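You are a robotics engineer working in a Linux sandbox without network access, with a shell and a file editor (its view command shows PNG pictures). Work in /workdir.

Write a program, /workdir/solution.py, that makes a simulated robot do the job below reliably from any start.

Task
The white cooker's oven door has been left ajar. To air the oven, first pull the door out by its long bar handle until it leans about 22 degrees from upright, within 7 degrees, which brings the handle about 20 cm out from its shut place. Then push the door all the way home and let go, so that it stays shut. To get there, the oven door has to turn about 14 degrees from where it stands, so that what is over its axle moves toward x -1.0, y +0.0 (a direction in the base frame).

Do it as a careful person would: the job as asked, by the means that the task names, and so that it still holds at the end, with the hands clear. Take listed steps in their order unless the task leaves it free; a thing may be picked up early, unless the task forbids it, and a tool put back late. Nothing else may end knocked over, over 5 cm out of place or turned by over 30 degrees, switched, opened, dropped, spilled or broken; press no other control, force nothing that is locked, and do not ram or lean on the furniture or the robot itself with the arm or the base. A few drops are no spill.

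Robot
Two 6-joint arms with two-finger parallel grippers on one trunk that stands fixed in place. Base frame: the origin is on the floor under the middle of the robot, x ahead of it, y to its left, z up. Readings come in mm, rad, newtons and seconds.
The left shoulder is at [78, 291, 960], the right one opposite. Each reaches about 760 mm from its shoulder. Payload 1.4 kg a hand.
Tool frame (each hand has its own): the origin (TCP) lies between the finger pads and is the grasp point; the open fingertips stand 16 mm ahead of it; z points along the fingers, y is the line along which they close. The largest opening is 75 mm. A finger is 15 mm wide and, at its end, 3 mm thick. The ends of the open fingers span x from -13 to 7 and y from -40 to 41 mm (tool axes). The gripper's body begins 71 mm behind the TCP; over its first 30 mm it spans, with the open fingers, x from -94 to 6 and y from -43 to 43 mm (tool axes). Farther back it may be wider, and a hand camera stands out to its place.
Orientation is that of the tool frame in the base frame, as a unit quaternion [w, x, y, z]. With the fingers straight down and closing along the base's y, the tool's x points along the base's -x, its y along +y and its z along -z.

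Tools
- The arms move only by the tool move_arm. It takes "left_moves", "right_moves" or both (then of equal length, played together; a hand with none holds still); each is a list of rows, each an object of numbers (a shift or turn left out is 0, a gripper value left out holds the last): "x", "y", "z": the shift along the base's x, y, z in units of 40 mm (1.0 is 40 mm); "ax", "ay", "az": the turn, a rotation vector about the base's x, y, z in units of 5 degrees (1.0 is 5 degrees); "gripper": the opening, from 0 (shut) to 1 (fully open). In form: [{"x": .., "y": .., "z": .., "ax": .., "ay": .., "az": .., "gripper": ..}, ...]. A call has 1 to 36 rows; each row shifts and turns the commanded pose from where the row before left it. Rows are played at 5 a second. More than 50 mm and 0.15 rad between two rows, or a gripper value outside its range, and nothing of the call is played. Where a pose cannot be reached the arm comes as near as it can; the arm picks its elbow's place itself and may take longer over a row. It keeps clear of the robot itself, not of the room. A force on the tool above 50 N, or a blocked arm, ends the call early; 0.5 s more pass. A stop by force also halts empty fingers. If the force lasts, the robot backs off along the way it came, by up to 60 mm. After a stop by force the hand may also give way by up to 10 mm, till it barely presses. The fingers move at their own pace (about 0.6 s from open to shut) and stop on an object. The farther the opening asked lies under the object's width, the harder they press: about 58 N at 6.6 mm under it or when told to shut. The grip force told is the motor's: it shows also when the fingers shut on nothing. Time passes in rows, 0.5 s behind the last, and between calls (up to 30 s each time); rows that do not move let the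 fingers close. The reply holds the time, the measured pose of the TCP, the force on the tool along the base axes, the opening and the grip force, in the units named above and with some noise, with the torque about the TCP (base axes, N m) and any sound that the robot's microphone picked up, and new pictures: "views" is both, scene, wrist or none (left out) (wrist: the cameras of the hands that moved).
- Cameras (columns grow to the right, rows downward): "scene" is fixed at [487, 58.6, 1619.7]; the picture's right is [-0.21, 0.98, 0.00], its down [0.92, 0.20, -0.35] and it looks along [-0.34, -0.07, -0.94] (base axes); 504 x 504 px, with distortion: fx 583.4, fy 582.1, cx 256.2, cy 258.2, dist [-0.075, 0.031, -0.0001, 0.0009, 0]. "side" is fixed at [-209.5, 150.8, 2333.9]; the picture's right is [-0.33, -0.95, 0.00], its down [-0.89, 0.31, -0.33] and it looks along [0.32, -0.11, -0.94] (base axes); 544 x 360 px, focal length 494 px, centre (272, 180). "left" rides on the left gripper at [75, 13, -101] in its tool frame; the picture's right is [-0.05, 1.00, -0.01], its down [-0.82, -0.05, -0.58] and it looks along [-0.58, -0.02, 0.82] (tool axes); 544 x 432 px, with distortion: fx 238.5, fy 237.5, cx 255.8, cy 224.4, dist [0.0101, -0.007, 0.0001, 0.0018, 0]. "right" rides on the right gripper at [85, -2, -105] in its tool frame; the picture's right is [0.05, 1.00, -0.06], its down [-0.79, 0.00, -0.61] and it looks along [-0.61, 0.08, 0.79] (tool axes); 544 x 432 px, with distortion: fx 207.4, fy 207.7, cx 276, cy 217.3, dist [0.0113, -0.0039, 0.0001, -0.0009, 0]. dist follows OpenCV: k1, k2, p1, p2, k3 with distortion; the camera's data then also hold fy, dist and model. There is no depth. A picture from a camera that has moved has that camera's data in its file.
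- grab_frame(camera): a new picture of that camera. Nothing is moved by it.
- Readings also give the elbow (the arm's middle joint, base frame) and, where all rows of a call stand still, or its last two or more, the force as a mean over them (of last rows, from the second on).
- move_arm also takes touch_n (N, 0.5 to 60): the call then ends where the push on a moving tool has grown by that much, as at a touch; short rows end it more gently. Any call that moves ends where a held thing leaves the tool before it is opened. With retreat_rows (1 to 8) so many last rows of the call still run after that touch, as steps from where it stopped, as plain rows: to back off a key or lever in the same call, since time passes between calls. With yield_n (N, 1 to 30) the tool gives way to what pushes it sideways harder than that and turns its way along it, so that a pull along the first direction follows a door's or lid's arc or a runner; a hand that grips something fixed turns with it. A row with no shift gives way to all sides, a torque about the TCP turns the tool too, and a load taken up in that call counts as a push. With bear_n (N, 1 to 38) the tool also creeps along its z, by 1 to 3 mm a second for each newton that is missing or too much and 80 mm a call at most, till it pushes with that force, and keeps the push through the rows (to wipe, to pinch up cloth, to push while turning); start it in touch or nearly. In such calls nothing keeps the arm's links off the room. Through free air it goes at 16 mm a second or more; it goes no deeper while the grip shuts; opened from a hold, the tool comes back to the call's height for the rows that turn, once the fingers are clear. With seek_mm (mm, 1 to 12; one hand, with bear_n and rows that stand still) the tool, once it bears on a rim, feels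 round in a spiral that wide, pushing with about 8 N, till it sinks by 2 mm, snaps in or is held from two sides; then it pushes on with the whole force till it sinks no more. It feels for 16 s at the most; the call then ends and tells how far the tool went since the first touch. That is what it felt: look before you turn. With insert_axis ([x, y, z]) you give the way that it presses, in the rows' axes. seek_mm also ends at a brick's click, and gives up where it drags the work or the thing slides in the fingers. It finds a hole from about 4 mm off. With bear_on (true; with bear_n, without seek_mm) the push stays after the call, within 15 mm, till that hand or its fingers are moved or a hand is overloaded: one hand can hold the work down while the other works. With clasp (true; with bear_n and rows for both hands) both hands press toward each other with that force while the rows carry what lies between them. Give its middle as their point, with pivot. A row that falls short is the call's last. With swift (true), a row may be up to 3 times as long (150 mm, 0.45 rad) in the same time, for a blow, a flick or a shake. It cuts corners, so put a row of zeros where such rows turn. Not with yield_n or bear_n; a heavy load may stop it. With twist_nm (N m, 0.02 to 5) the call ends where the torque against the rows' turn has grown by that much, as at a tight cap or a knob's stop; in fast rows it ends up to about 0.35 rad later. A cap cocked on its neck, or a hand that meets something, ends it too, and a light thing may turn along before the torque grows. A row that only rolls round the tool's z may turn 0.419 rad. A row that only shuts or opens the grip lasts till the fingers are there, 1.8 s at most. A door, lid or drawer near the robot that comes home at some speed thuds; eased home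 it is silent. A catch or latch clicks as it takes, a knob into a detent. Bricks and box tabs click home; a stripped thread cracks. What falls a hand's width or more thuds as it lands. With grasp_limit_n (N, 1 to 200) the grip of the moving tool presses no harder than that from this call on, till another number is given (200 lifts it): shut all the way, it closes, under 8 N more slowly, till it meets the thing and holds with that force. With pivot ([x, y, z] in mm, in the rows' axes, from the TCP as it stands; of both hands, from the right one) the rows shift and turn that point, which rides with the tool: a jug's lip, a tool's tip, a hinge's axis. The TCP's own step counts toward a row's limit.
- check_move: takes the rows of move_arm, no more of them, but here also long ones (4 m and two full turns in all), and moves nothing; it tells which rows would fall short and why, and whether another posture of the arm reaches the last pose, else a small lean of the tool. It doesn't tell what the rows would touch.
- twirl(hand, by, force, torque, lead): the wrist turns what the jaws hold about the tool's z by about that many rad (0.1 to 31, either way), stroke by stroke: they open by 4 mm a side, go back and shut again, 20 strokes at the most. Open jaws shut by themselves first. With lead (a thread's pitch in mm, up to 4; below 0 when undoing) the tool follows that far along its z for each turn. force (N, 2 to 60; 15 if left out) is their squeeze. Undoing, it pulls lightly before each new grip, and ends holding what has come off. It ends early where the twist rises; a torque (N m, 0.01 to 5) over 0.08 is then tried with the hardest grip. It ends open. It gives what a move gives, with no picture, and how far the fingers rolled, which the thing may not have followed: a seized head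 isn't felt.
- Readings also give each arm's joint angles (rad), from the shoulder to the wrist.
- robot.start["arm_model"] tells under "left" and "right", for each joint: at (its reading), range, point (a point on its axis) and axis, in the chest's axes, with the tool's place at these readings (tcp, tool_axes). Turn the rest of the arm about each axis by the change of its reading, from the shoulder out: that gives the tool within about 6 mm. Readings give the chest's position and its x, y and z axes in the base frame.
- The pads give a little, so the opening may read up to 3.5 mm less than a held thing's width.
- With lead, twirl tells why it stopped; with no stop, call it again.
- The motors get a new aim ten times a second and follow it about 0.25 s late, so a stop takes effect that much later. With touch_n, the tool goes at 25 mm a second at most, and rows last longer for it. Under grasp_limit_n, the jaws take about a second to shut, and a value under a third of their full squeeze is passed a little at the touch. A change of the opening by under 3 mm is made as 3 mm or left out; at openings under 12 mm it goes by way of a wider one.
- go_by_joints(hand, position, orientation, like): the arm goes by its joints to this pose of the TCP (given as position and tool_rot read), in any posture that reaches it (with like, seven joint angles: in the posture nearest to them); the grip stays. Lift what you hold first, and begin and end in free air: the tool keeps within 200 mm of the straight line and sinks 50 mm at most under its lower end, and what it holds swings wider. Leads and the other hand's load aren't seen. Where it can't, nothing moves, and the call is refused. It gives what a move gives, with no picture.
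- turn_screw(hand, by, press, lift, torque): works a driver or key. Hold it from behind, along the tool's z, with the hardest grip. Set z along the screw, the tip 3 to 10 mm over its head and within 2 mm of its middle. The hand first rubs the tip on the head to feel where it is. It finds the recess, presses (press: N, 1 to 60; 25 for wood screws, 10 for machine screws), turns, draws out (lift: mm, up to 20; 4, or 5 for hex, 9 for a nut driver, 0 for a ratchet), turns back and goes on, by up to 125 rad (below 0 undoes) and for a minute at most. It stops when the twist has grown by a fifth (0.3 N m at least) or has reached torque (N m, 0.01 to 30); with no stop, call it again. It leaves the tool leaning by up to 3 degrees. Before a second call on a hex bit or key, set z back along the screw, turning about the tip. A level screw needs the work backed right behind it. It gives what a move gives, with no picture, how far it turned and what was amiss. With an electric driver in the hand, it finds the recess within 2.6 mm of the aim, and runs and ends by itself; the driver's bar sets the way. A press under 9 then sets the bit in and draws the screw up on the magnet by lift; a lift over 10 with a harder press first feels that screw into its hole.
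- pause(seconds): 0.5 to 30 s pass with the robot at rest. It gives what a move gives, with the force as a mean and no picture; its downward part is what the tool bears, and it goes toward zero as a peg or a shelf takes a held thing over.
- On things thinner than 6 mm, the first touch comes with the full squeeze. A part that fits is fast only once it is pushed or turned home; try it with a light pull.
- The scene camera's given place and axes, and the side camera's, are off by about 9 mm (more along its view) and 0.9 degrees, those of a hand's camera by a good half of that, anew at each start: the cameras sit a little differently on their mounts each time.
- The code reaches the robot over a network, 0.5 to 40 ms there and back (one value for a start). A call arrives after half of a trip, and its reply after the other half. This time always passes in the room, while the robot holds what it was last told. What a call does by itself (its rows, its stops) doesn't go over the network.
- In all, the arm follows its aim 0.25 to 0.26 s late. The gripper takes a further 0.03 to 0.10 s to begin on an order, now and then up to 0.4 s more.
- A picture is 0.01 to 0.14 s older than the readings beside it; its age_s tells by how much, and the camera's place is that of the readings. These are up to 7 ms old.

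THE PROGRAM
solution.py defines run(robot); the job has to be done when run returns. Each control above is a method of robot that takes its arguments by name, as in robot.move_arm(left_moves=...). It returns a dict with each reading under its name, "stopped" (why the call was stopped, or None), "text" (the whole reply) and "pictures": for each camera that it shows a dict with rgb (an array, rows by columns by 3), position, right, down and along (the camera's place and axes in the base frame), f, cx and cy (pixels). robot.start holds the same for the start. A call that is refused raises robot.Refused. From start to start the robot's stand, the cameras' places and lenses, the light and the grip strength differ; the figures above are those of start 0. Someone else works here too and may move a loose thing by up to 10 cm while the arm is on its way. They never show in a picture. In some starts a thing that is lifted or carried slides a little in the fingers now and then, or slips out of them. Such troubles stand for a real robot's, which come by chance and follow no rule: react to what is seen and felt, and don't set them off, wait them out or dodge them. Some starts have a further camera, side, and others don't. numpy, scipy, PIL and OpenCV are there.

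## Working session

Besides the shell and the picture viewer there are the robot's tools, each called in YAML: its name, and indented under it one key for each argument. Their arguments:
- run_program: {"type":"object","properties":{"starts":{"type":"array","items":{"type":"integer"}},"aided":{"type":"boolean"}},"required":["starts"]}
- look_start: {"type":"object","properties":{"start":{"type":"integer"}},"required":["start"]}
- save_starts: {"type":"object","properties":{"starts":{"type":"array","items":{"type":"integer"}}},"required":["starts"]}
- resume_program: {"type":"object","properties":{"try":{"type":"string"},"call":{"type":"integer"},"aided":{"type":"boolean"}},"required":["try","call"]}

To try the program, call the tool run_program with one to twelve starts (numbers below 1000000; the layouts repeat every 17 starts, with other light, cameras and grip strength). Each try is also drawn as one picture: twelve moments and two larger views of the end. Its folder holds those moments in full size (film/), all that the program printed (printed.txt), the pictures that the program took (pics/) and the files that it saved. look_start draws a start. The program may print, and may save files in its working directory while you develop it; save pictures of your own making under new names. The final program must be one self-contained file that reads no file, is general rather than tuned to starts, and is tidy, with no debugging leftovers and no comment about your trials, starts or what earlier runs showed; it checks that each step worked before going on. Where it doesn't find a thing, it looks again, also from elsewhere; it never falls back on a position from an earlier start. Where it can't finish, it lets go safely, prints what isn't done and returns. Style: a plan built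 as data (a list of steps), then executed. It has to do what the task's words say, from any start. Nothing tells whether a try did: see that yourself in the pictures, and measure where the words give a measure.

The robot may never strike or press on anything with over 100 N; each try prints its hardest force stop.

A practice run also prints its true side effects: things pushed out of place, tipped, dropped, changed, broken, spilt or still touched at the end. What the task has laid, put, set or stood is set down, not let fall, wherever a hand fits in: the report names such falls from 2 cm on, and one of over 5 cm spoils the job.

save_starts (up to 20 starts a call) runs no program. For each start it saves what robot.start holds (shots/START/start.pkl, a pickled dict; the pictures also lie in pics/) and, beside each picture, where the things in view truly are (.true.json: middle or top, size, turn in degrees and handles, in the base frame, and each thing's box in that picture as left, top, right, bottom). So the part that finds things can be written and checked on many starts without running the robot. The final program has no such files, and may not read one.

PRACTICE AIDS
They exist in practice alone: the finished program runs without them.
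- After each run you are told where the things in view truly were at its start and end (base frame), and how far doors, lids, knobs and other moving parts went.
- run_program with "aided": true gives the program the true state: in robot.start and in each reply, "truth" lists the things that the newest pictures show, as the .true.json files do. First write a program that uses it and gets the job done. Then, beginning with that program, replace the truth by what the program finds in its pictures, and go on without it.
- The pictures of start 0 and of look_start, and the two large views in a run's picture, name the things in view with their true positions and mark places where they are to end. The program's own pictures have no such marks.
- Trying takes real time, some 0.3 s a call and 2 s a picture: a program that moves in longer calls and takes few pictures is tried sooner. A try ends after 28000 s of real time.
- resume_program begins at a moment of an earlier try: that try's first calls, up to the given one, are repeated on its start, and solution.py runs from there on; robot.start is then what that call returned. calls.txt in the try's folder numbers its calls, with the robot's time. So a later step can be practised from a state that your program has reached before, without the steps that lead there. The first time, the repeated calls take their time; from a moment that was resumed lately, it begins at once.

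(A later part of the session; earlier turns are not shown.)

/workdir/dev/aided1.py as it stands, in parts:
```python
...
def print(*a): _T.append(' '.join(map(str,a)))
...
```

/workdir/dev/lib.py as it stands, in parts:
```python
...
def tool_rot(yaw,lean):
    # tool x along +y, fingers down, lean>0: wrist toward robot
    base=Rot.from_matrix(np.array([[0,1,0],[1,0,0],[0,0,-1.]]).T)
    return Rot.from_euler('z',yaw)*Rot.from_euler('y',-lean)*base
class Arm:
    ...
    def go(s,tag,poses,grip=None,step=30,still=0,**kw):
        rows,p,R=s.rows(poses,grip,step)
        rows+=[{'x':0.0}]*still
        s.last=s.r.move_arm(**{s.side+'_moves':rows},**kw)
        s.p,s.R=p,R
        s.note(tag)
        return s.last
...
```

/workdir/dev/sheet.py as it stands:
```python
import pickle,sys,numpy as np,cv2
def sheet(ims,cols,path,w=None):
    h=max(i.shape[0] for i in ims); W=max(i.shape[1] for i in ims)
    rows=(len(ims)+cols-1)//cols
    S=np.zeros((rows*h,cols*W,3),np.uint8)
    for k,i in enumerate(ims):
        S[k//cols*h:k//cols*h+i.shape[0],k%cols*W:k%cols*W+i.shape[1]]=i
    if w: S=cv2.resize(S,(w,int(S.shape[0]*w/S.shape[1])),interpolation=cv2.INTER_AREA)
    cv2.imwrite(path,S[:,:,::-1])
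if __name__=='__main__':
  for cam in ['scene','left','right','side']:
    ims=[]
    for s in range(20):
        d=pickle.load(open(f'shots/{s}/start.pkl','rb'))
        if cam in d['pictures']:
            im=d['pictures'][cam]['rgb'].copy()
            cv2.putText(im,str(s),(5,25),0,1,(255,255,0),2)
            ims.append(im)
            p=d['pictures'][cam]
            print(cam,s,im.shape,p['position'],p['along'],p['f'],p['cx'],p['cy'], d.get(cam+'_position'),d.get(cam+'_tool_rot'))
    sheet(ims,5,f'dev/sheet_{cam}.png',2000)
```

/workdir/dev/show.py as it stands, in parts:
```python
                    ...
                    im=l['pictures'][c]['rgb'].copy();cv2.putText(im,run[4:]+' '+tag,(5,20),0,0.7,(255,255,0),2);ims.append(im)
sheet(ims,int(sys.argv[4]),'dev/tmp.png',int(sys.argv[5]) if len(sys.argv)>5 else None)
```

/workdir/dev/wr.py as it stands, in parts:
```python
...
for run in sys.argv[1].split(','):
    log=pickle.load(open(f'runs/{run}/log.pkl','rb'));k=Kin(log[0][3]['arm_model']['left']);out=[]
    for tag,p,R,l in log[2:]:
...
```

```bash
cd /workdir; cat dev/lib.py > solution.py; cat >> solution.py <<'E'
import re
def run(robot):
    L=Arm(robot,'left');Rr=Arm(robot,'right')
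    Arm.note=lambda s,t:None
    r=Rr.go('rpark',[([300,-300,Rr.p[2]],Rr.R)])
    L.go('look1',[([330,80,L.p[2]],tool_rot(0,0))],grip=0.28)
    def lim(y,z,Q):
        rows,p,R=L.rows([([262,y,z],Q)],step=1000,turn=10)
        rows+=[{'x':-3/40}]*35
        c=robot.check_move(left_moves=rows)
        m=re.search(r'rows? (\d+)',c['text'])
        return (262-3*(int(m.group(1))-2)) if m else 0
    for z in (700,720,740,760,780,790,800,810,820,830):
        print('z',z,[lim(150,z,tool_rot(0,np.radians(l))) for l in (-30,-20,-10,-5,0,5,10,15,20,30)])
    for yaw in (-20,-10,-5,5,10,20): print('yaw',yaw,[lim(150,780,tool_rot(np.radians(yaw),np.radians(l))) for l in (-10,0,10)])
    for t in (-40,-30,-15,15,30,40): print('tilt',t,[lim(150,780,tool_rot(0,np.radians(l))*Rot.from_euler('y',t,degrees=True)) for l in (-10,0,10)])
    for y in (350,400,450,500,550): print('y',y,lim(y,780,tool_rot(0,0)))
    L.go('o',[(L.p,L.R)],grip=1.0,still=3);print('open',[lim(150,780,tool_rot(0,np.radians(l))) for l in (-10,0,10)])
    L.go('o',[(L.p,L.R)],grip=0.0,still=3);print('shut',[lim(150,780,tool_rot(0,np.radians(l))) for l in (-10,0,10)])
E
```

```text
(no output)
```

run_program:
  starts: [6]
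  aided: true

```text
start 6: the program ran to its end; ended at 11 s after 151 calls; force stops 0; side effects: none; picture: runs/005_start6/film.png
truly, at the start (base frame, mm): oven door middle [412.0, 5.0, 585.0], turned to 8.0 degrees (shut 0.0, open 88.0); dutch oven lid middle [611.0, -213.0, 1038.0], turned -96.0 degrees; dutch oven middle [611.0, -213.0, 960.0], turned -61.0 degrees; flask lid middle [644.0, 484.0, 937.0], turned -96.0 degrees
truly, at the end (base frame, mm): oven door middle [412.0, 5.0, 585.0], turned to 8.0 degrees (shut 0.0, open 88.0); dutch oven lid middle [611.0, -213.0, 1038.0], turned -96.0 degrees; dutch oven middle [611.0, -213.0, 960.0], turned -61.0 degrees; batter bowl middle [630.0, -553.0, 967.0], turned -156.0 degrees
truly, parts that move: oven door turns from 0 (shut) to 88 (open) degrees: 8 at the start, 8 to 8 on the way, 8 at the end
z 700 [0, 175, 187, 181, 190, 205, 217, 232, 250, 265]
z 720 [163, 178, 193, 199, 205, 211, 220, 226, 241, 265]
z 740 [169, 178, 193, 199, 205, 211, 220, 226, 235, 265]
z 760 [172, 178, 193, 199, 205, 211, 220, 226, 232, 250]
z 780 [175, 178, 190, 199, 205, 211, 220, 226, 232, 241]
z 790 [178, 178, 187, 193, 199, 211, 217, 223, 232, 241]
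z 800 [181, 178, 187, 193, 199, 202, 208, 220, 229, 244]
z 810 [181, 181, 184, 190, 196, 202, 208, 211, 217, 238]
z 820 [181, 181, 184, 187, 190, 196, 202, 208, 214, 223]
z 830 [181, 181, 181, 184, 187, 190, 193, 199, 205, 217]
yaw -20 [220, 232, 244]
yaw -10 [205, 220, 232]
yaw -5 [199, 211, 226]
yaw 5 [187, 199, 211]
yaw 10 [190, 199, 211]
yaw 20 [187, 199, 208]
tilt -40 [190, 199, 214]
tilt -30 [190, 199, 214]
tilt -15 [190, 199, 214]
tilt 15 [196, 205, 217]
tilt 30 [202, 205, 211]
tilt 40 [202, 205, 208]
y 350 205
y 400 205
y 450 253
y 500 265
y 550 265
open [214, 226, 235]
shut [190, 205, 220]
```

```bash
cd /workdir; cat > dev/opt.py <<'E'
import pickle,sys,numpy as np
sys.path.insert(0,'dev');from kin import *
from scipy.interpolate import RegularGridInterpolator as RG
K=np.array([80,80,80,10,10,10.])
T=np.array([[169,178,193,199,205,211,220,226,235,265],[172,178,193,199,205,211,220,226,232,250],[175,178,190,199,205,211,220,226,232,241],[178,178,187,193,199,211,217,223,232,241],[181,178,187,193,199,202,208,220,229,244],[181,181,184,190,196,202,208,211,217,238],[181,181,184,187,190,196,202,208,214,223],[181,181,181,184,187,190,193,199,205,217]])
lim=RG(([740,760,780,790,800,810,820,830],[-30,-20,-10,-5,0,5,10,15,20,30]),T-1.5,bounds_error=False,fill_value=None)
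def tool(yaw,lean,s):
    b=Rot.from_matrix(np.array([[0,s,0],[s,0,0],[0,0,-1.]]).T)
    return (Rot.from_euler('z',yaw)*Rot.from_euler('y',-lean)*b).as_matrix()
def margin(p,R):
    lean=np.degrees(np.arctan2(R[0,2],-R[2,2]));yaw=np.degrees(np.arcsin(-R[0,0]))
    return p[0]-lim([min(p[2],835),lean])[0]-np.interp(yaw,[-20,-10,0,5,20],[27,15,0,-6,-6])
am=pickle.load(open('shots/6/start.pkl','rb'))['arm_model']
def case(hand,s,y,th,F,M,Fr,rel=-6,pv=np.array([435,3,298.]),yaw=-0.103,R=534):
    k=Kin(am[hand]);u=np.array([np.cos(yaw),np.sin(yaw),0]);a=np.array([u[1],-u[0],0]);an=np.radians(th+5.75)
    r=-u*np.sin(an)+np.array([0,0,np.cos(an)]);p=pv+R*r;p=p+a*(y-p[1])/a[1];Q=tool(yaw,np.radians(th+rel),s)
    az=np.arctan2(300-y if hand=='left' else y+300,p[0]-60)
    q=k.ik(p,Q,[az,0.4,2.1,0.4,1.7,az-1.57*s*(1 if hand=='left' else -1)]);_,_,J=k.fk(q)
    w=np.r_[F*np.cross(a,r)+Fr*r,M*a]
    qd=np.linalg.solve(J,np.r_[np.cross(a,r)*0.53,a])
    qc=q+(J.T@w+np.tanh(qd*10)*[.4,.7,.7,.07,.07,.07])/K
    pc,Rc,_=k.fk(qc)
    okj=(qc>k.rng[:,0]).all() and (qc<k.rng[:,1]).all()
    return margin(pc,Rc) if okj else -99,margin(p,Q)
def best(*a,**kw):
    ths=np.arange(10,24,1.);m=[case(a[0],a[1],a[2],t,*a[3:],**kw) for t in ths];m=np.array([min(c,r-8) for c,r in m])
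    return np.interp(0,-m,ths)
if __name__=='__main__':
  for hand,s,ys in(('left',1,(-50,30,100,170,240,290)),('left',-1,(200,280)),('right',-1,(0,100,200)),):
    for y in ys:
        print(hand,s,y,' '.join('M%.1f Fr%d: %.1f |'%(M,Fr,best(hand,s,y,12,M,Fr)) for M in(0,1.2) for Fr in(-10,0,10,20)))
E
python3 dev/opt.py
```

```text
left 1 -50 M0.0 Fr-10: 12.4 | M0.0 Fr0: 12.4 | M0.0 Fr10: 12.1 | M0.0 Fr20: 12.0 | M1.2 Fr-10: 14.0 | M1.2 Fr0: 13.6 | M1.2 Fr10: 13.6 | M1.2 Fr20: 13.7 |
left 1 30 M0.0 Fr-10: 13.4 | M0.0 Fr0: 13.5 | M0.0 Fr10: 13.2 | M0.0 Fr20: 13.1 | M1.2 Fr-10: 15.2 | M1.2 Fr0: 14.8 | M1.2 Fr10: 14.8 | M1.2 Fr20: 14.7 |
left 1 100 M0.0 Fr-10: 14.0 | M0.0 Fr0: 14.1 | M0.0 Fr10: 13.8 | M0.0 Fr20: 13.6 | M1.2 Fr-10: 16.0 | M1.2 Fr0: 15.6 | M1.2 Fr10: 15.5 | M1.2 Fr20: 15.3 |
left 1 170 M0.0 Fr-10: 14.2 | M0.0 Fr0: 14.1 | M0.0 Fr10: 13.7 | M0.0 Fr20: 13.4 | M1.2 Fr-10: 16.4 | M1.2 Fr0: 16.0 | M1.2 Fr10: 15.9 | M1.2 Fr20: 15.5 |
left 1 240 M0.0 Fr-10: 13.9 | M0.0 Fr0: 13.6 | M0.0 Fr10: 13.2 | M0.0 Fr20: 12.7 | M1.2 Fr-10: 16.2 | M1.2 Fr0: 15.8 | M1.2 Fr10: 15.6 | M1.2 Fr20: 15.2 |
left 1 290 M0.0 Fr-10: 13.7 | M0.0 Fr0: 13.4 | M0.0 Fr10: 13.0 | M0.0 Fr20: 12.5 | M1.2 Fr-10: 16.0 | M1.2 Fr0: 15.6 | M1.2 Fr10: 15.5 | M1.2 Fr20: 15.1 |
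left -1 200 M0.0 Fr-10: 13.5 | M0.0 Fr0: 13.3 | M0.0 Fr10: 13.0 | M0.0 Fr20: 12.6 | M1.2 Fr-10: 16.0 | M1.2 Fr0: 15.5 | M1.2 Fr10: 15.3 | M1.2 Fr20: 15.1 |
left -1 280 M0.0 Fr-10: 14.7 | M0.0 Fr0: 14.3 | M0.0 Fr10: 13.8 | M0.0 Fr20: 13.2 | M1.2 Fr-10: 17.2 | M1.2 Fr0: 16.5 | M1.2 Fr10: 16.1 | M1.2 Fr20: 15.7 |
right -1 0 M0.0 Fr-10: 14.9 | M0.0 Fr0: 14.7 | M0.0 Fr10: 14.3 | M0.0 Fr20: 14.1 | M1.2 Fr-10: 16.3 | M1.2 Fr0: 15.7 | M1.2 Fr10: 15.8 | M1.2 Fr20: 15.6 |
right -1 100 M0.0 Fr-10: 15.5 | M0.0 Fr0: 14.7 | M0.0 Fr10: 14.5 | M0.0 Fr20: 14.1 | M1.2 Fr-10: 16.8 | M1.2 Fr0: 15.9 | M1.2 Fr10: 15.8 | M1.2 Fr20: 15.8 |
right -1 200 M0.0 Fr-10: 14.8 | M0.0 Fr0: 13.3 | M0.0 Fr10: 10.0 | M0.0 Fr20: 10.0 | M1.2 Fr-10: 16.3 | M1.2 Fr0: 14.9 | M1.2 Fr10: 14.4 | M1.2 Fr20: 10.0 |
```

```bash
cd /workdir; cat > dev/opt2.py <<'E'
from opt import *
for yl in (130,200,270):
    yr=yl-245
    for Ft in (12,18):
        print(yl,yr,Ft,max((round(min(best('left',1,yl,Ft-f,min(.8,.08*(Ft-f)),0),best('right',-1,yr,f,min(.8,.08*f),0)),1),f) for f in np.arange(2,Ft*0.7,2)))
E
PYTHONPATH=dev python3 dev/opt2.py
cat > dev/vis.py <<'E'
import cv2, numpy as np
from scipy import ndimage
UP=np.array([0,0,1.])
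def unit(v): return v/np.linalg.norm(v)
SCALE=300.
ACROSS=np.arange(-240,241)/SCALE
ALONG=np.arange(-0.2,0.48,2/SCALE)
def plan_view(pic,across,along):
    rays=ACROSS[None,:,None]*across+ALONG[:,None,None]*along-UP
    c=rays@np.array([pic['right'],pic['down'],pic['along']]).T
    depth=np.maximum(c[...,2],1e-3)
    x,y=c[...,0]/depth,c[...,1]/depth
    k1,k2,p1,p2,k3=pic.get('dist',np.zeros(5))
    r2=x*x+y*y;g=1+r2*(k1+r2*(k2+r2*k3))
    col=pic['cx']+pic['f']*(x*g+2*p1*x*y+p2*(r2+2*x*x))
    row=pic['cy']+pic.get('fy',pic['f'])*(y*g+p1*(r2+2*y*y)+2*p2*x*y)
    white=pic['rgb'].min(axis=2).astype(np.float32)
    h,w=white.shape
    seen=(col>1)&(col<w-2)&(row>1)&(row<h-2)&(r2<4)
    view=cv2.remap(white,col.astype(np.float32),row.astype(np.float32),cv2.INTER_LINEAR,borderMode=cv2.BORDER_REPLICATE)
    return view,seen
def long_edges(view,seen):
    level=np.log(view+0.06*np.percentile(view[seen],97))
    slope=ndimage.gaussian_filter(level,(0.7,1.3),order=(0,1))*seen
    votes=np.tanh(slope/0.12)
    shears=np.arange(-0.3,0.301,0.005);mid=ALONG.mean()
    rows,cols=np.indices(view.shape).astype(np.float32)
    score=np.zeros((len(shears),len(ACROSS)))
    both=np.dstack([votes,seen]).astype(np.float32)
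    for i,s in enumerate(shears):
        t=cv2.remap(both,cols+np.float32(s*SCALE*(ALONG-mid))[:,None],rows,cv2.INTER_LINEAR).sum(axis=0)
        score[i]=t[:,0]/np.maximum(t[:,1],0.5*len(ALONG))
    edges=[]
    for sign in (1,-1):
        best=(sign*score).max(axis=0)
        for c in np.flatnonzero((best>0.5)&(best==ndimage.maximum_filter1d(best,9))):
            s=shears[np.argmax(sign*score[:,c])]
            edges.append((ACROSS[c],sign,best[c],np.array([s,ACROSS[c]-s*mid])))
    return sorted(edges,key=lambda e:e[0])
def sample(view,line,offsets):
    cols=(np.polyval(line,ALONG)-ACROSS[0])[:,None]*SCALE+offsets
    rows=np.broadcast_to(np.arange(len(ALONG))[:,None],cols.shape)
    return ndimage.map_coordinates(view.astype(np.float32),[rows,cols],order=1,mode='nearest')
def refine(view,seen,line,sign):
    offs=np.arange(-4,4.1,0.5)
    for _ in range(3):
        prof=sample(view,line,offs)
        rise=np.maximum(sign*np.diff(prof,axis=1),0)**2
        at=rise@(offs[1:]-0.25)/(rise.sum(axis=1)+1e-6)
        lo,hi=(prof[:,0],prof[:,-1])[::sign]
        good=(sample(seen,line,offs).min(axis=1)>0.99)&(hi>1.3*lo+4)&(abs(at)<2)
        if good.sum()<20:return None
        x=np.polyval(line,ALONG)+at/SCALE
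        w=1/np.sqrt(1+(at/0.6)**2)
        line=np.polyfit(ALONG[good],x[good],1,w=w[good])
    return line,good
def sight(pic,across,along,near,far,dbg=None):
    view,seen=plan_view(pic,across,along)
    edges=long_edges(view,seen)
    if dbg is not None: dbg.update(view=view,edges=edges)
    out=[]
    for i,(x0,s0,sc0,l0) in enumerate(edges):
        if s0<0: continue
        nxt=[e for e in edges[i+1:] if e[1]<0]
        if not nxt: break
        x1,s1,sc1,l1=nxt[0]
        a=refine(view,seen,l0,1);b=refine(view,seen,l1,-1)
        if a is None or b is None: continue
        n=[unit(across-l[0]*along+l[1]*UP) for l in (a[0],b[0])]
        mid=unit(n[0]+n[1])
        d=unit(np.cross(mid,UP));d*=np.sign(d@along)
        ray=unit(np.cross(d,mid));ray*=-np.sign(ray[2])
        both=a[1]&b[1]
        if both.sum()<20: continue
        Y=ALONG[both].mean()
        p=[np.polyval(l,Y)*across+Y*along-UP for l in (a[0],b[0])]
        half=0.5*(np.arctan2(p[1]@mid,p[1]@ray)-np.arctan2(p[0]@mid,p[0]@ray))
        half0=np.arcsin(np.linalg.norm(n[0]-n[1])/2)
        dist=11/np.sin(half)
        if not near<dist<far: continue
        out.append(dict(eye=np.array(pic['position']),ray=ray,d=d,half=half,half0=half0,lines=(a[0],b[0]),sc=(sc0,sc1),n=both.sum(),ymin=ALONG[both].min(),i=i,v=unit(np.cross(n[0],n[1]))))
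    return out
E
cat > dev/tvis.py <<'E'
import pickle,sys,glob;sys.path.insert(0,'dev')
from vis import *
from sheet import sheet
ims=[]
for run in sorted(glob.glob('runs/004_*'))+sorted(glob.glob('runs/002_*')):
    print(run)
    for tag,p,R,l in pickle.load(open(run+'/log.pkl','rb')):
        if not tag.startswith(('look','mid','near','grip','above')):continue
        pic=l['pictures']['left'];dbg={}
        o=sight(pic,np.array([1.,0,0]),np.array([0,-1.,0]),70,420,dbg)
        t=[t for t in l['truth'] if t['name']=='oven door'][0];h=np.array(t['handles'][0]);u=unit((np.array(t['pivot'])-h)*[1,1,0])
        im=cv2.cvtColor(dbg['view'].astype(np.uint8),cv2.COLOR_GRAY2RGB)
        for x,s,sc,ln in dbg['edges']:
            c=(np.polyval(ln,ALONG[[0,-1]])-ACROSS[0])*SCALE
            cv2.line(im,(int(c[0]),0),(int(c[1]),len(ALONG)-1),(0,255,0) if s>0 else (255,0,0),1)
        cv2.putText(im,run[14:]+tag,(3,14),0,.5,(255,255,0),1);ims.append(im)
        if o:
            s=o[0];r=h-s['eye'];r=np.array([r@u,r[2]]);D=np.linalg.norm(r)
            print('  %-6s i%d n%3d sc %.2f %.2f D %.0f dia %.2f dia0 %.2f angerr %.1f yawerr %.1f pitch %.1f'%(tag,s['i'],s['n'],*s['sc'],D,2*D*np.sin(s['half']),2*D*np.sin(s['half0']),np.degrees(np.arctan2(s['ray']@u,-s['ray'][2])-np.arctan2(r[0],-r[1])),np.degrees(np.arcsin(s['d']@u)),np.degrees(np.arcsin(s['v'][2]))))
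        else: print('  ',tag,'none')
sheet(ims,4,'dev/tmp.png',1600)
E
python3 dev/tvis.py
```

```text
130 -115 12 (np.float64(16.4), np.float64(4.0))
130 -115 18 (np.float64(15.6), np.float64(8.0))
200 -45 12 (np.float64(16.8), np.float64(4.0))
200 -45 18 (np.float64(16.2), np.float64(8.0))
270 25 12 (np.float64(17.0), np.float64(6.0))
270 25 18 (np.float64(16.1), np.float64(10.0))
runs/004_start0
  look0  i0 n 84 sc 0.85 0.81 D 303 dia 34.28 dia0 34.13 angerr -0.3 yawerr -1.3 pitch 1.5
  look1  i1 n 75 sc 0.98 0.76 D 297 dia 23.33 dia0 23.20 angerr 0.9 yawerr -1.1 pitch 1.6
  look2  i0 n 93 sc 0.99 0.96 D 295 dia 23.03 dia0 22.97 angerr 0.8 yawerr -1.2 pitch 0.9
  look3  i0 n 93 sc 0.99 0.98 D 293 dia 22.92 dia0 22.86 angerr 1.1 yawerr -1.3 pitch 0.9
  look4  i0 n 92 sc 0.99 0.99 D 292 dia 22.95 dia0 22.85 angerr 1.1 yawerr -1.3 pitch 1.5
  mid0   i0 n 92 sc 0.99 0.97 D 197 dia 22.91 dia0 22.85 angerr 0.4 yawerr -1.6 pitch 0.9
  mid1   i0 n 87 sc 0.85 0.94 D 205 dia 34.71 dia0 34.49 angerr -1.4 yawerr -0.9 pitch 2.6
  near   i0 n 84 sc 0.86 0.64 D 160 dia 48.52 dia0 48.49 angerr -3.1 yawerr -1.0 pitch 0.2
  grip   i0 n 83 sc 1.00 0.82 D 98 dia 23.10 dia0 23.05 angerr 0.3 yawerr -1.2 pitch 0.6
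  above  i7 n 57 sc 0.55 0.98 D 231 dia 41.30 dia0 41.10 angerr 26.0 yawerr -0.6 pitch 1.5
runs/004_start4
  look0  i0 n 84 sc 0.95 0.85 D 255 dia 27.09 dia0 27.44 angerr 1.8 yawerr -2.0 pitch -3.8
  look1  i0 n 88 sc 1.00 1.00 D 251 dia 21.95 dia0 22.22 angerr 1.8 yawerr -1.2 pitch -3.3
  look2  i0 n 90 sc 1.00 1.00 D 254 dia 21.89 dia0 22.20 angerr 1.1 yawerr -0.4 pitch -3.6
  look3  i0 n 91 sc 0.99 0.99 D 266 dia 22.39 dia0 22.72 angerr 0.4 yawerr 0.2 pitch -3.4
  mid0   i0 n 95 sc 1.00 1.00 D 211 dia 22.43 dia0 22.65 angerr 1.2 yawerr -0.1 pitch -2.6
  mid1   i0 n 60 sc 1.00 0.89 D 201 dia 21.66 dia0 22.06 angerr 1.9 yawerr -1.2 pitch -3.5
  near   i0 n 70 sc 1.00 0.58 D 149 dia 26.89 dia0 27.65 angerr 5.0 yawerr -1.6 pitch -6.0
  grip   i0 n 73 sc 1.00 0.81 D 100 dia 21.66 dia0 21.90 angerr 7.0 yawerr -1.1 pitch -2.6
  above  i0 n 76 sc 1.00 0.77 D 227 dia 21.79 dia0 22.05 angerr 0.8 yawerr -1.1 pitch -2.8
runs/004_start5
  look0  i0 n 81 sc 0.95 0.88 D 276 dia 36.52 dia0 36.44 angerr -5.8 yawerr -3.7 pitch 2.4
  look1  i0 n 95 sc 0.95 0.96 D 263 dia 37.82 dia0 37.69 angerr 0.8 yawerr -3.6 pitch 1.8
  look2  i0 n 68 sc 1.00 0.70 D 254 dia 22.40 dia0 22.23 angerr 2.7 yawerr -4.1 pitch 2.0
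  look3  i0 n101 sc 1.00 0.99 D 252 dia 22.31 dia0 22.14 angerr 2.7 yawerr -4.2 pitch 4.1
  look4  i0 n102 sc 1.00 1.00 D 258 dia 22.48 dia0 22.39 angerr 2.6 yawerr -4.5 pitch 1.6
  mid0   i0 n102 sc 1.00 1.00 D 215 dia 22.54 dia0 22.42 angerr 2.6 yawerr -4.8 pitch 2.0
  mid1   i0 n 99 sc 1.00 0.99 D 198 dia 22.31 dia0 22.22 angerr 2.7 yawerr -4.4 pitch 1.9
  near   i0 n 96 sc 1.00 0.99 D 149 dia 22.37 dia0 22.24 angerr 3.2 yawerr -4.2 pitch 2.5
  grip   i0 n 97 sc 1.00 0.99 D 98 dia 22.49 dia0 22.37 angerr 3.2 yawerr -3.9 pitch 2.3
  above  i0 n 95 sc 1.00 0.99 D 225 dia 21.97 dia0 21.88 angerr 2.2 yawerr -4.1 pitch 1.9
runs/004_start6
  look0  i0 n 81 sc 0.99 0.74 D 253 dia 20.96 dia0 20.95 angerr 1.9 yawerr -0.8 pitch 0.1
  look1  i0 n102 sc 1.00 0.98 D 251 dia 20.92 dia0 20.98 angerr 2.2 yawerr -0.5 pitch -1.1
  look2  i0 n102 sc 1.00 0.99 D 259 dia 21.18 dia0 21.24 angerr 2.3 yawerr -0.3 pitch -1.1
  look3  i0 n102 sc 0.99 0.98 D 271 dia 21.35 dia0 21.40 angerr 2.6 yawerr -0.1 pitch -0.7
  mid0   i0 n 94 sc 1.00 0.92 D 210 dia 21.17 dia0 21.21 angerr 2.5 yawerr -0.3 pitch -0.5
  mid1   i0 n 85 sc 0.93 0.82 D 203 dia 20.91 dia0 20.94 angerr 1.8 yawerr -0.8 pitch -0.4
  near   i0 n 89 sc 0.97 0.86 D 150 dia 20.46 dia0 20.47 angerr 1.8 yawerr -0.7 pitch -0.2
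  grip   i0 n 64 sc 1.00 0.71 D 99 dia 19.69 dia0 19.76 angerr 1.1 yawerr -0.5 pitch -0.9
  above  i0 n 84 sc 0.89 0.81 D 234 dia 20.88 dia0 20.87 angerr 1.9 yawerr -0.5 pitch 0.1
runs/004_start8
   look0 none
  look1  i1 n 64 sc 0.94 0.86 D 258 dia 25.39 dia0 24.89 angerr 2.4 yawerr -1.6 pitch 17.4
  look2  i0 n 71 sc 0.99 0.99 D 254 dia 23.78 dia0 23.63 angerr 2.4 yawerr -0.9 pitch 1.6
  look3  i0 n 72 sc 0.99 0.99 D 254 dia 23.47 dia0 23.49 angerr 2.4 yawerr -1.1 pitch -0.2
  look4  i0 n 72 sc 0.99 0.99 D 254 dia 23.48 dia0 23.50 angerr 2.4 yawerr -1.1 pitch -0.2
  mid0   i0 n 71 sc 0.99 0.99 D 207 dia 23.48 dia0 23.40 angerr 2.3 yawerr -1.3 pitch 0.8
  mid1   i0 n 68 sc 0.99 0.87 D 203 dia 23.40 dia0 23.39 angerr 2.5 yawerr -0.8 pitch 0.1
  near   i0 n 65 sc 0.93 0.95 D 157 dia 30.20 dia0 30.04 angerr 1.3 yawerr -0.8 pitch 1.3
  grip   i0 n 44 sc 0.99 0.67 D 102 dia 27.55 dia0 27.57 angerr 5.5 yawerr -0.9 pitch -0.2
  above  i0 n 70 sc 0.99 0.90 D 217 dia 23.63 dia0 23.46 angerr 2.7 yawerr -1.1 pitch 1.8
runs/004_start9
   look0 none
  look1  i0 n 87 sc 0.98 0.89 D 252 dia 21.58 dia0 21.45 angerr -0.5 yawerr 1.0 pitch 2.0
  look2  i0 n 90 sc 0.99 0.98 D 257 dia 21.65 dia0 21.53 angerr -0.2 yawerr 0.9 pitch 2.3
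  look3  i0 n 93 sc 0.99 0.99 D 269 dia 21.94 dia0 21.83 angerr 0.1 yawerr 0.8 pitch 2.8
  look4  i0 n 91 sc 0.98 0.98 D 289 dia 21.70 dia0 21.62 angerr 0.3 yawerr 0.5 pitch 2.2
  mid0   i0 n 88 sc 0.99 0.99 D 211 dia 21.63 dia0 21.49 angerr 0.0 yawerr 0.5 pitch 3.1
  mid1   i0 n 88 sc 0.98 0.90 D 199 dia 21.31 dia0 21.12 angerr -0.7 yawerr 0.8 pitch 3.4
  near   i0 n 86 sc 0.97 0.92 D 151 dia 20.85 dia0 20.72 angerr -0.7 yawerr 0.8 pitch 2.1
  grip   i0 n 86 sc 0.97 0.97 D 99 dia 20.22 dia0 20.15 angerr -0.5 yawerr 0.9 pitch 1.1
   above none
runs/002_start2
  look0  i0 n 96 sc 0.96 0.86 D 261 dia 36.59 dia0 36.68 angerr -0.6 yawerr -2.4 pitch -1.0
  look1  i0 n100 sc 1.00 0.99 D 253 dia 22.14 dia0 22.20 angerr 0.9 yawerr -1.8 pitch -1.0
  look2  i0 n102 sc 1.00 1.00 D 258 dia 22.15 dia0 22.21 angerr 0.5 yawerr -1.6 pitch -1.0
  grip   i0 n 98 sc 1.00 0.88 D 107 dia 21.81 dia0 21.89 angerr 3.7 yawerr -1.7 pitch -1.5
runs/002_start6
  look0  i1 n 81 sc 0.99 0.70 D 254 dia 21.01 dia0 21.21 angerr 1.5 yawerr -1.1 pitch -2.6
  look1  i0 n102 sc 0.99 0.99 D 254 dia 20.86 dia0 20.88 angerr 1.8 yawerr -0.6 pitch -0.5
  look2  i0 n102 sc 0.99 0.99 D 269 dia 21.34 dia0 21.35 angerr 2.1 yawerr -0.4 pitch -0.2
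  grip   i0 n101 sc 0.99 0.87 D 104 dia 20.14 dia0 20.27 angerr 1.4 yawerr -0.6 pitch -2.7
```

View /workdir/dev/tmp.png

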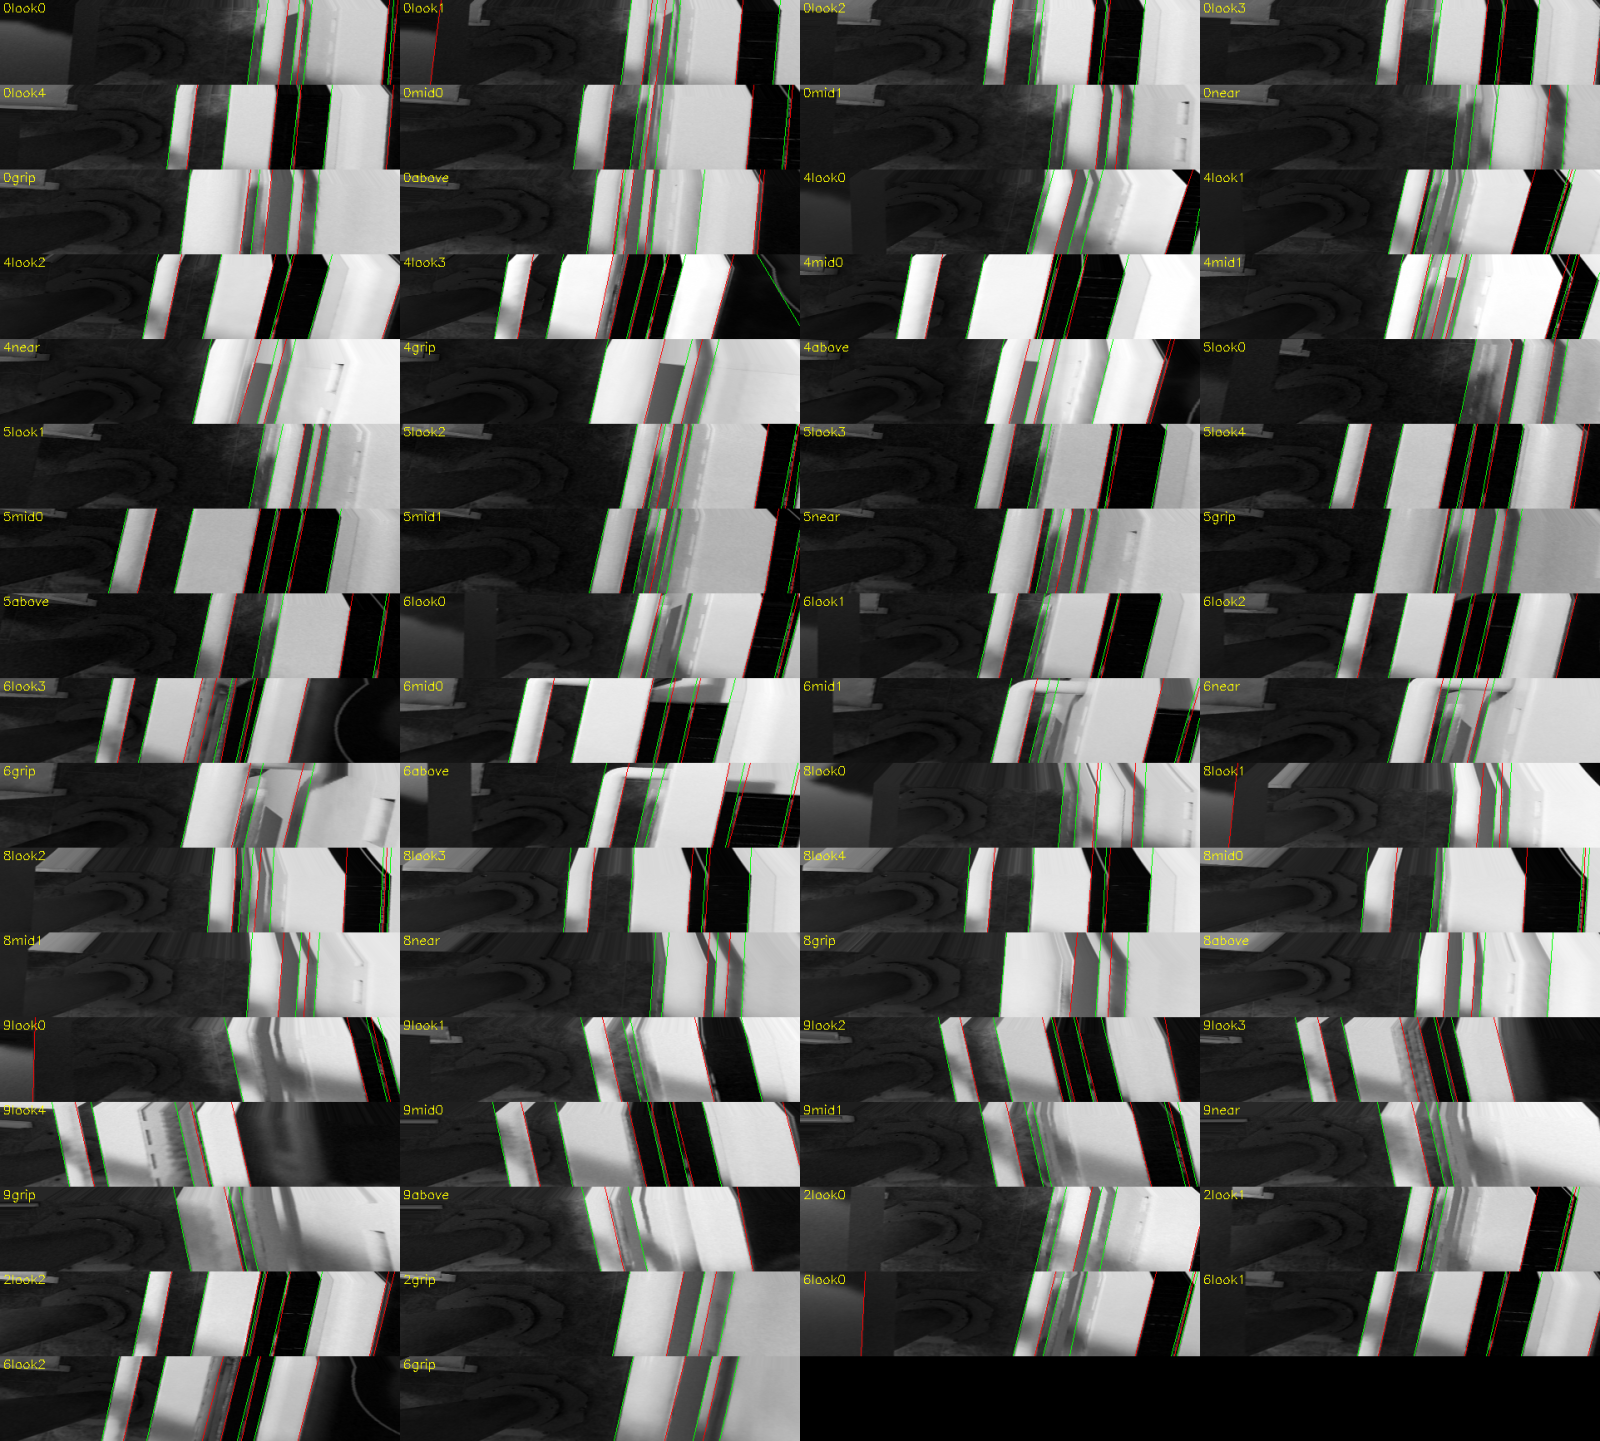

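```bash
cd /workdir; cat > dev/tips.py <<'E'
import pickle,sys,glob;sys.path.insert(0,'dev')
from vis import *
from sheet import sheet
from scipy.spatial.transform import Rotation as Rot
def project(pic,rays):
    c=rays@np.array([pic['right'],pic['down'],pic['along']]).T
    depth=np.maximum(c[...,2],1e-3)
    x,y=c[...,0]/depth,c[...,1]/depth
    k1,k2,p1,p2,k3=pic.get('dist',np.zeros(5))
    r2=x*x+y*y;g=1+r2*(k1+r2*(k2+r2*k3))
    return np.stack([pic['cx']+pic['f']*(x*g+2*p1*x*y+p2*(r2+2*x*x)),pic['cy']+pic.get('fy',pic['f'])*(y*g+p1*(r2+2*y*y)+2*p2*x*y)],-1)
def load(s,side):
    d=pickle.load(open(f'shots/{s}/start.pkl','rb'));q=d[side+'_tool_rot']
    return d['pictures'][side],np.array(d[side+'_position']),Rot.from_quat([*q[1:],q[0]]).as_matrix()
if __name__=='__main__':
  ims=[]
  for s,side in [(4,'left'),(9,'left'),(10,'left'),(14,'left'),(4,'right'),(19,'right')]:
    pic,p,R=load(s,side)
    c=project(pic,p+R@[0,0,16]-pic['position']).astype(int);o=c-[120,35];Z=3.3
    im=cv2.resize(pic['rgb'][o[1]:o[1]+110,o[0]:o[0]+240],None,fx=Z,fy=Z,interpolation=cv2.INTER_CUBIC)
    im=(255*(im/255)**0.7).astype(np.uint8)
    for sg in(1,-1):
        P=np.array([[-30,37.5,-10],[-9,37.5,16],[6,37.5,16],[6,40.5,16],[6,51,-15]])*[1,sg,1]
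        uv=(project(pic,p+P@R.T-pic['position'])-o+.5)*Z
        cv2.polylines(im,[uv.astype(np.int32)],False,(255,0,0),1)
    ims.append(im)
  sheet(ims,2,'dev/tmp.png')
E
python3 dev/tips.py
```

```text
(no output)
```

View /workdir/dev/tmp.png

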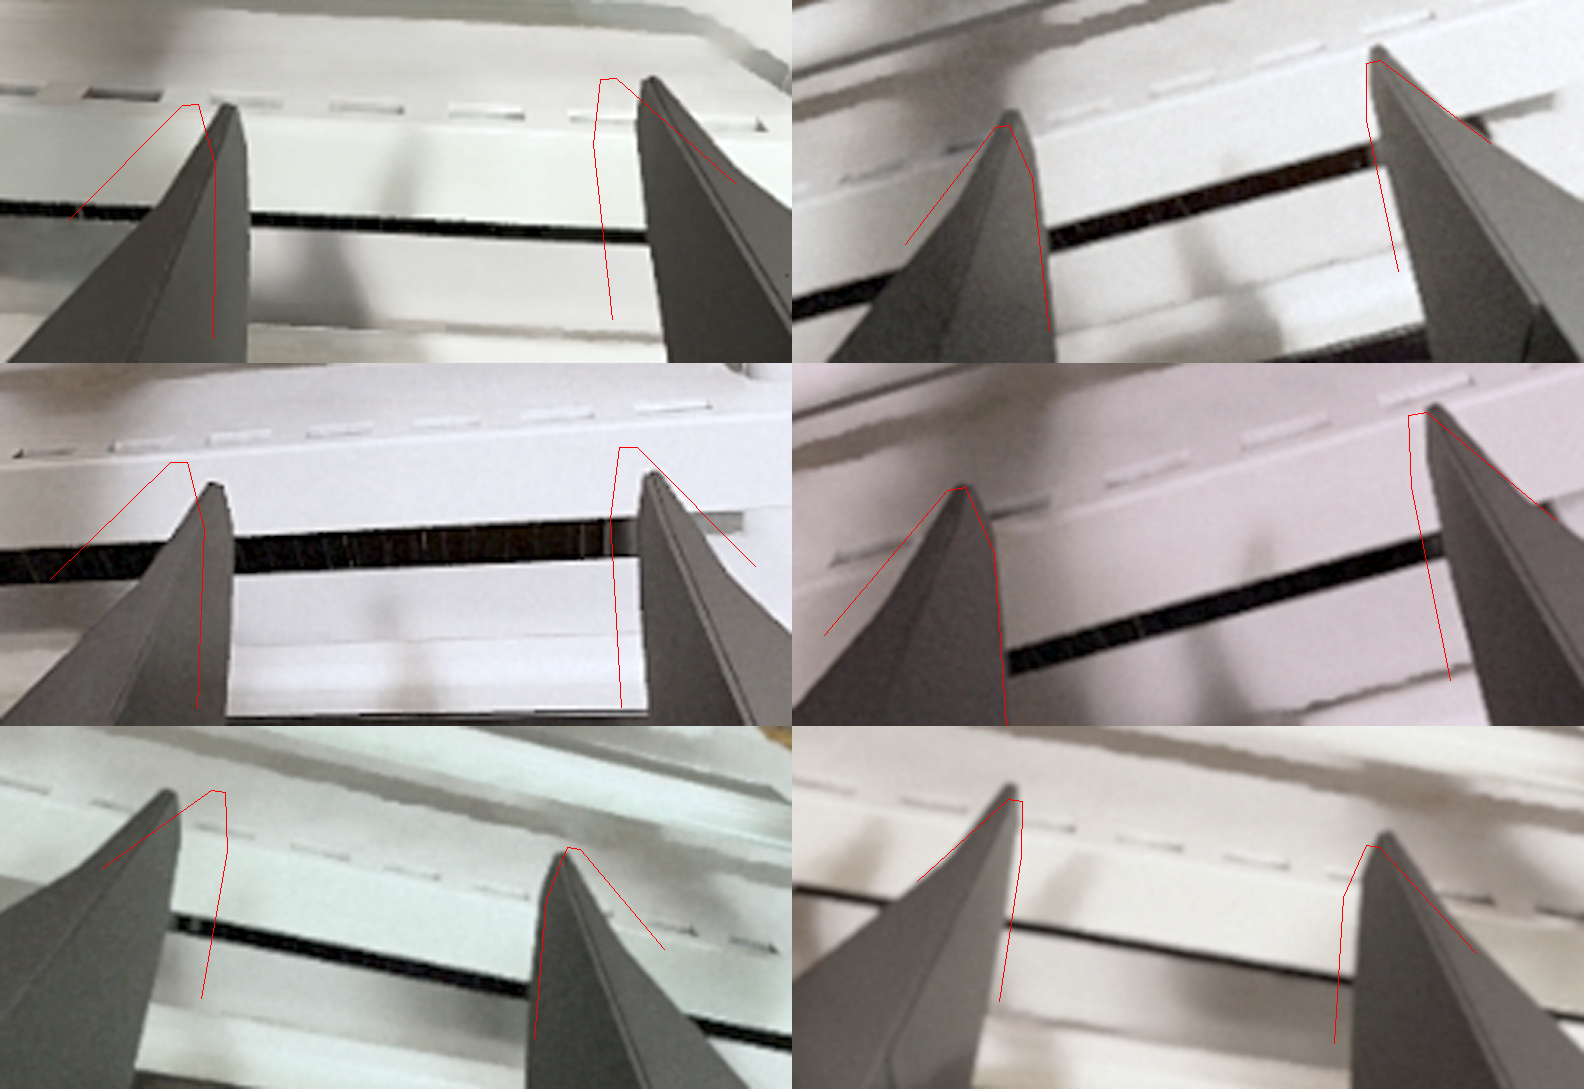

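```bash
cd /workdir; cat > dev/tips2.py <<'E'
import sys;sys.path.insert(0,'dev')
from tips import *
from scipy.optimize import minimize
def fit(pic,p,R,outline,gap=75,start=None):
    level=np.log(pic['rgb'].mean(axis=2)+12)
    grad=np.dstack([ndimage.gaussian_filter(level,1.2,order=o) for o in((0,1),(1,0))]).astype(np.float32)
    pts=[];nrm=[]
    for sg in(1,-1):
        C=p+((outline+[0,gap/2,0])*[1,sg,1])@R.T-pic['position'];uv=project(pic,C)
        for a,b,e,n in zip(C,C[1:],np.diff(uv,axis=0),(12,6,3,12)):
            pts+=[a+(b-a)*(i+.5)/n for i in range(n)];nrm+=[sg*unit(np.array([e[1],-e[0]]))]*n
    pts=np.array(pts);nrm=np.array(nrm)
    best=np.zeros(3) if start is None else start
    for span,step in ((18,1.5),(2,.4)) if start is None else ((2,.4),):
        g=np.arange(-span,span+1e-6,step);sh=best+np.stack(np.meshgrid(g,g,g),-1).reshape(-1,3)
        uv=project(pic,pts-(sh@R.T)[:,None]).astype(np.float32)
        sc=np.tanh((cv2.remap(grad,uv,None,cv2.INTER_LINEAR)*nrm).sum(2)/0.25).mean(1)
        best=sh[sc.argmax()]
    return best,sc.max()
def outl(v): return np.array([[v[0],0,-10],[v[1],0,16],[6,0,16],[6,v[2],16],[6,v[3],-12]])
D=[load(s,side) for s in range(20) for side in('left','right')]
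v=np.array([-30,-9,2.5,8.])
res=[fit(*d,outl(v)) for d in D]
for i,vals in((3,(6,7,8,9,10)),(2,(1.5,2,2.5,3)),(1,(-3,-5,-7,-9,-12)),(0,(-22,-26,-30,-35,-40))):
    sc=[]
    for x in vals:
        w=v.copy();w[i]=x;sc.append(np.mean([fit(*d,outl(w),start=r[0])[1] for d,r in list(zip(D,res))[::3]]))
    print(i,np.round(sc,3));v[i]=vals[np.argmax(sc)]
res=[fit(*d,outl(v)) for d in D];print(v)
O=np.array([r[0] for r in res]);print('mean',O.mean(0).round(1),'sd',O.std(0).round(1))
print(' '.join('%d%s%s %.2f;'%(i//2,'LR'[i%2],r[0].round().astype(int),r[1]) for i,r in enumerate(res)))
E
time python3 dev/tips2.py
```

```text
3 [0.678 0.684 0.67  0.638 0.597]
2 [0.692 0.691 0.684 0.672]
1 [0.686 0.693 0.695 0.692 0.674]
0 [0.675 0.698 0.695 0.653 0.601]
[-26.   -7.    1.5   7. ]
mean [-0.7 -0.1  2.5] sd [3.6 3.3 4.8]
0L[6 1 4] 0.77; 0R[ 1  4 -9] 0.63; 1L[1 1 0] 0.68; 1R[-3  3  6] 0.78; 2L[ 0 -1  1] 0.73; 2R[3 2 4] 0.70; 3L[ 0 -4  0] 0.65; 3R[1 2 4] 0.60; 4L[-1 -8  2] 0.81; 4R[-6  6 13] 0.76; 5L[-4  0  9] 0.80; 5R[4 9 1] 0.53; 6L[ 3  0 -9] 0.66; 6R[4 0 0] 0.68; 7L[-2  2  4] 0.71; 7R[-4  0  3] 0.69; 8L[ 0 -5  5] 0.69; 8R[0 0 2] 0.70; 9L[-3 -2 -2] 0.67; 9R[ 3 -2 -5] 0.67; 10L[ 4 -5  0] 0.60; 10R[-6  0  6] 0.67; 11L[3 0 3] 0.67; 11R[-7  4 10] 0.54; 12L[-2 -2 12] 0.62; 12R[ 3 -3  1] 0.68; 13L[-2  1 -2] 0.73; 13R[-6  1  7] 0.65; 14L[-3 -3  3] 0.63; 14R[-4 -1  4] 0.65; 15L[-2  6  4] 0.80; 15R[-4  2  4] 0.53; 16L[-2 -6  7] 0.46; 16R[-2 -3  2] 0.67; 17L[ 5 -3 -7] 0.77; 17R[4 0 0] 0.77; 18L[-3 -2  0] 0.68; 18R[1 3 4] 0.77; 19L[-3 -4  0] 0.72; 19R[-7  0  5] 0.70;
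real	0m9.754s
user	0m8.968s
sys	0m1.187s
```

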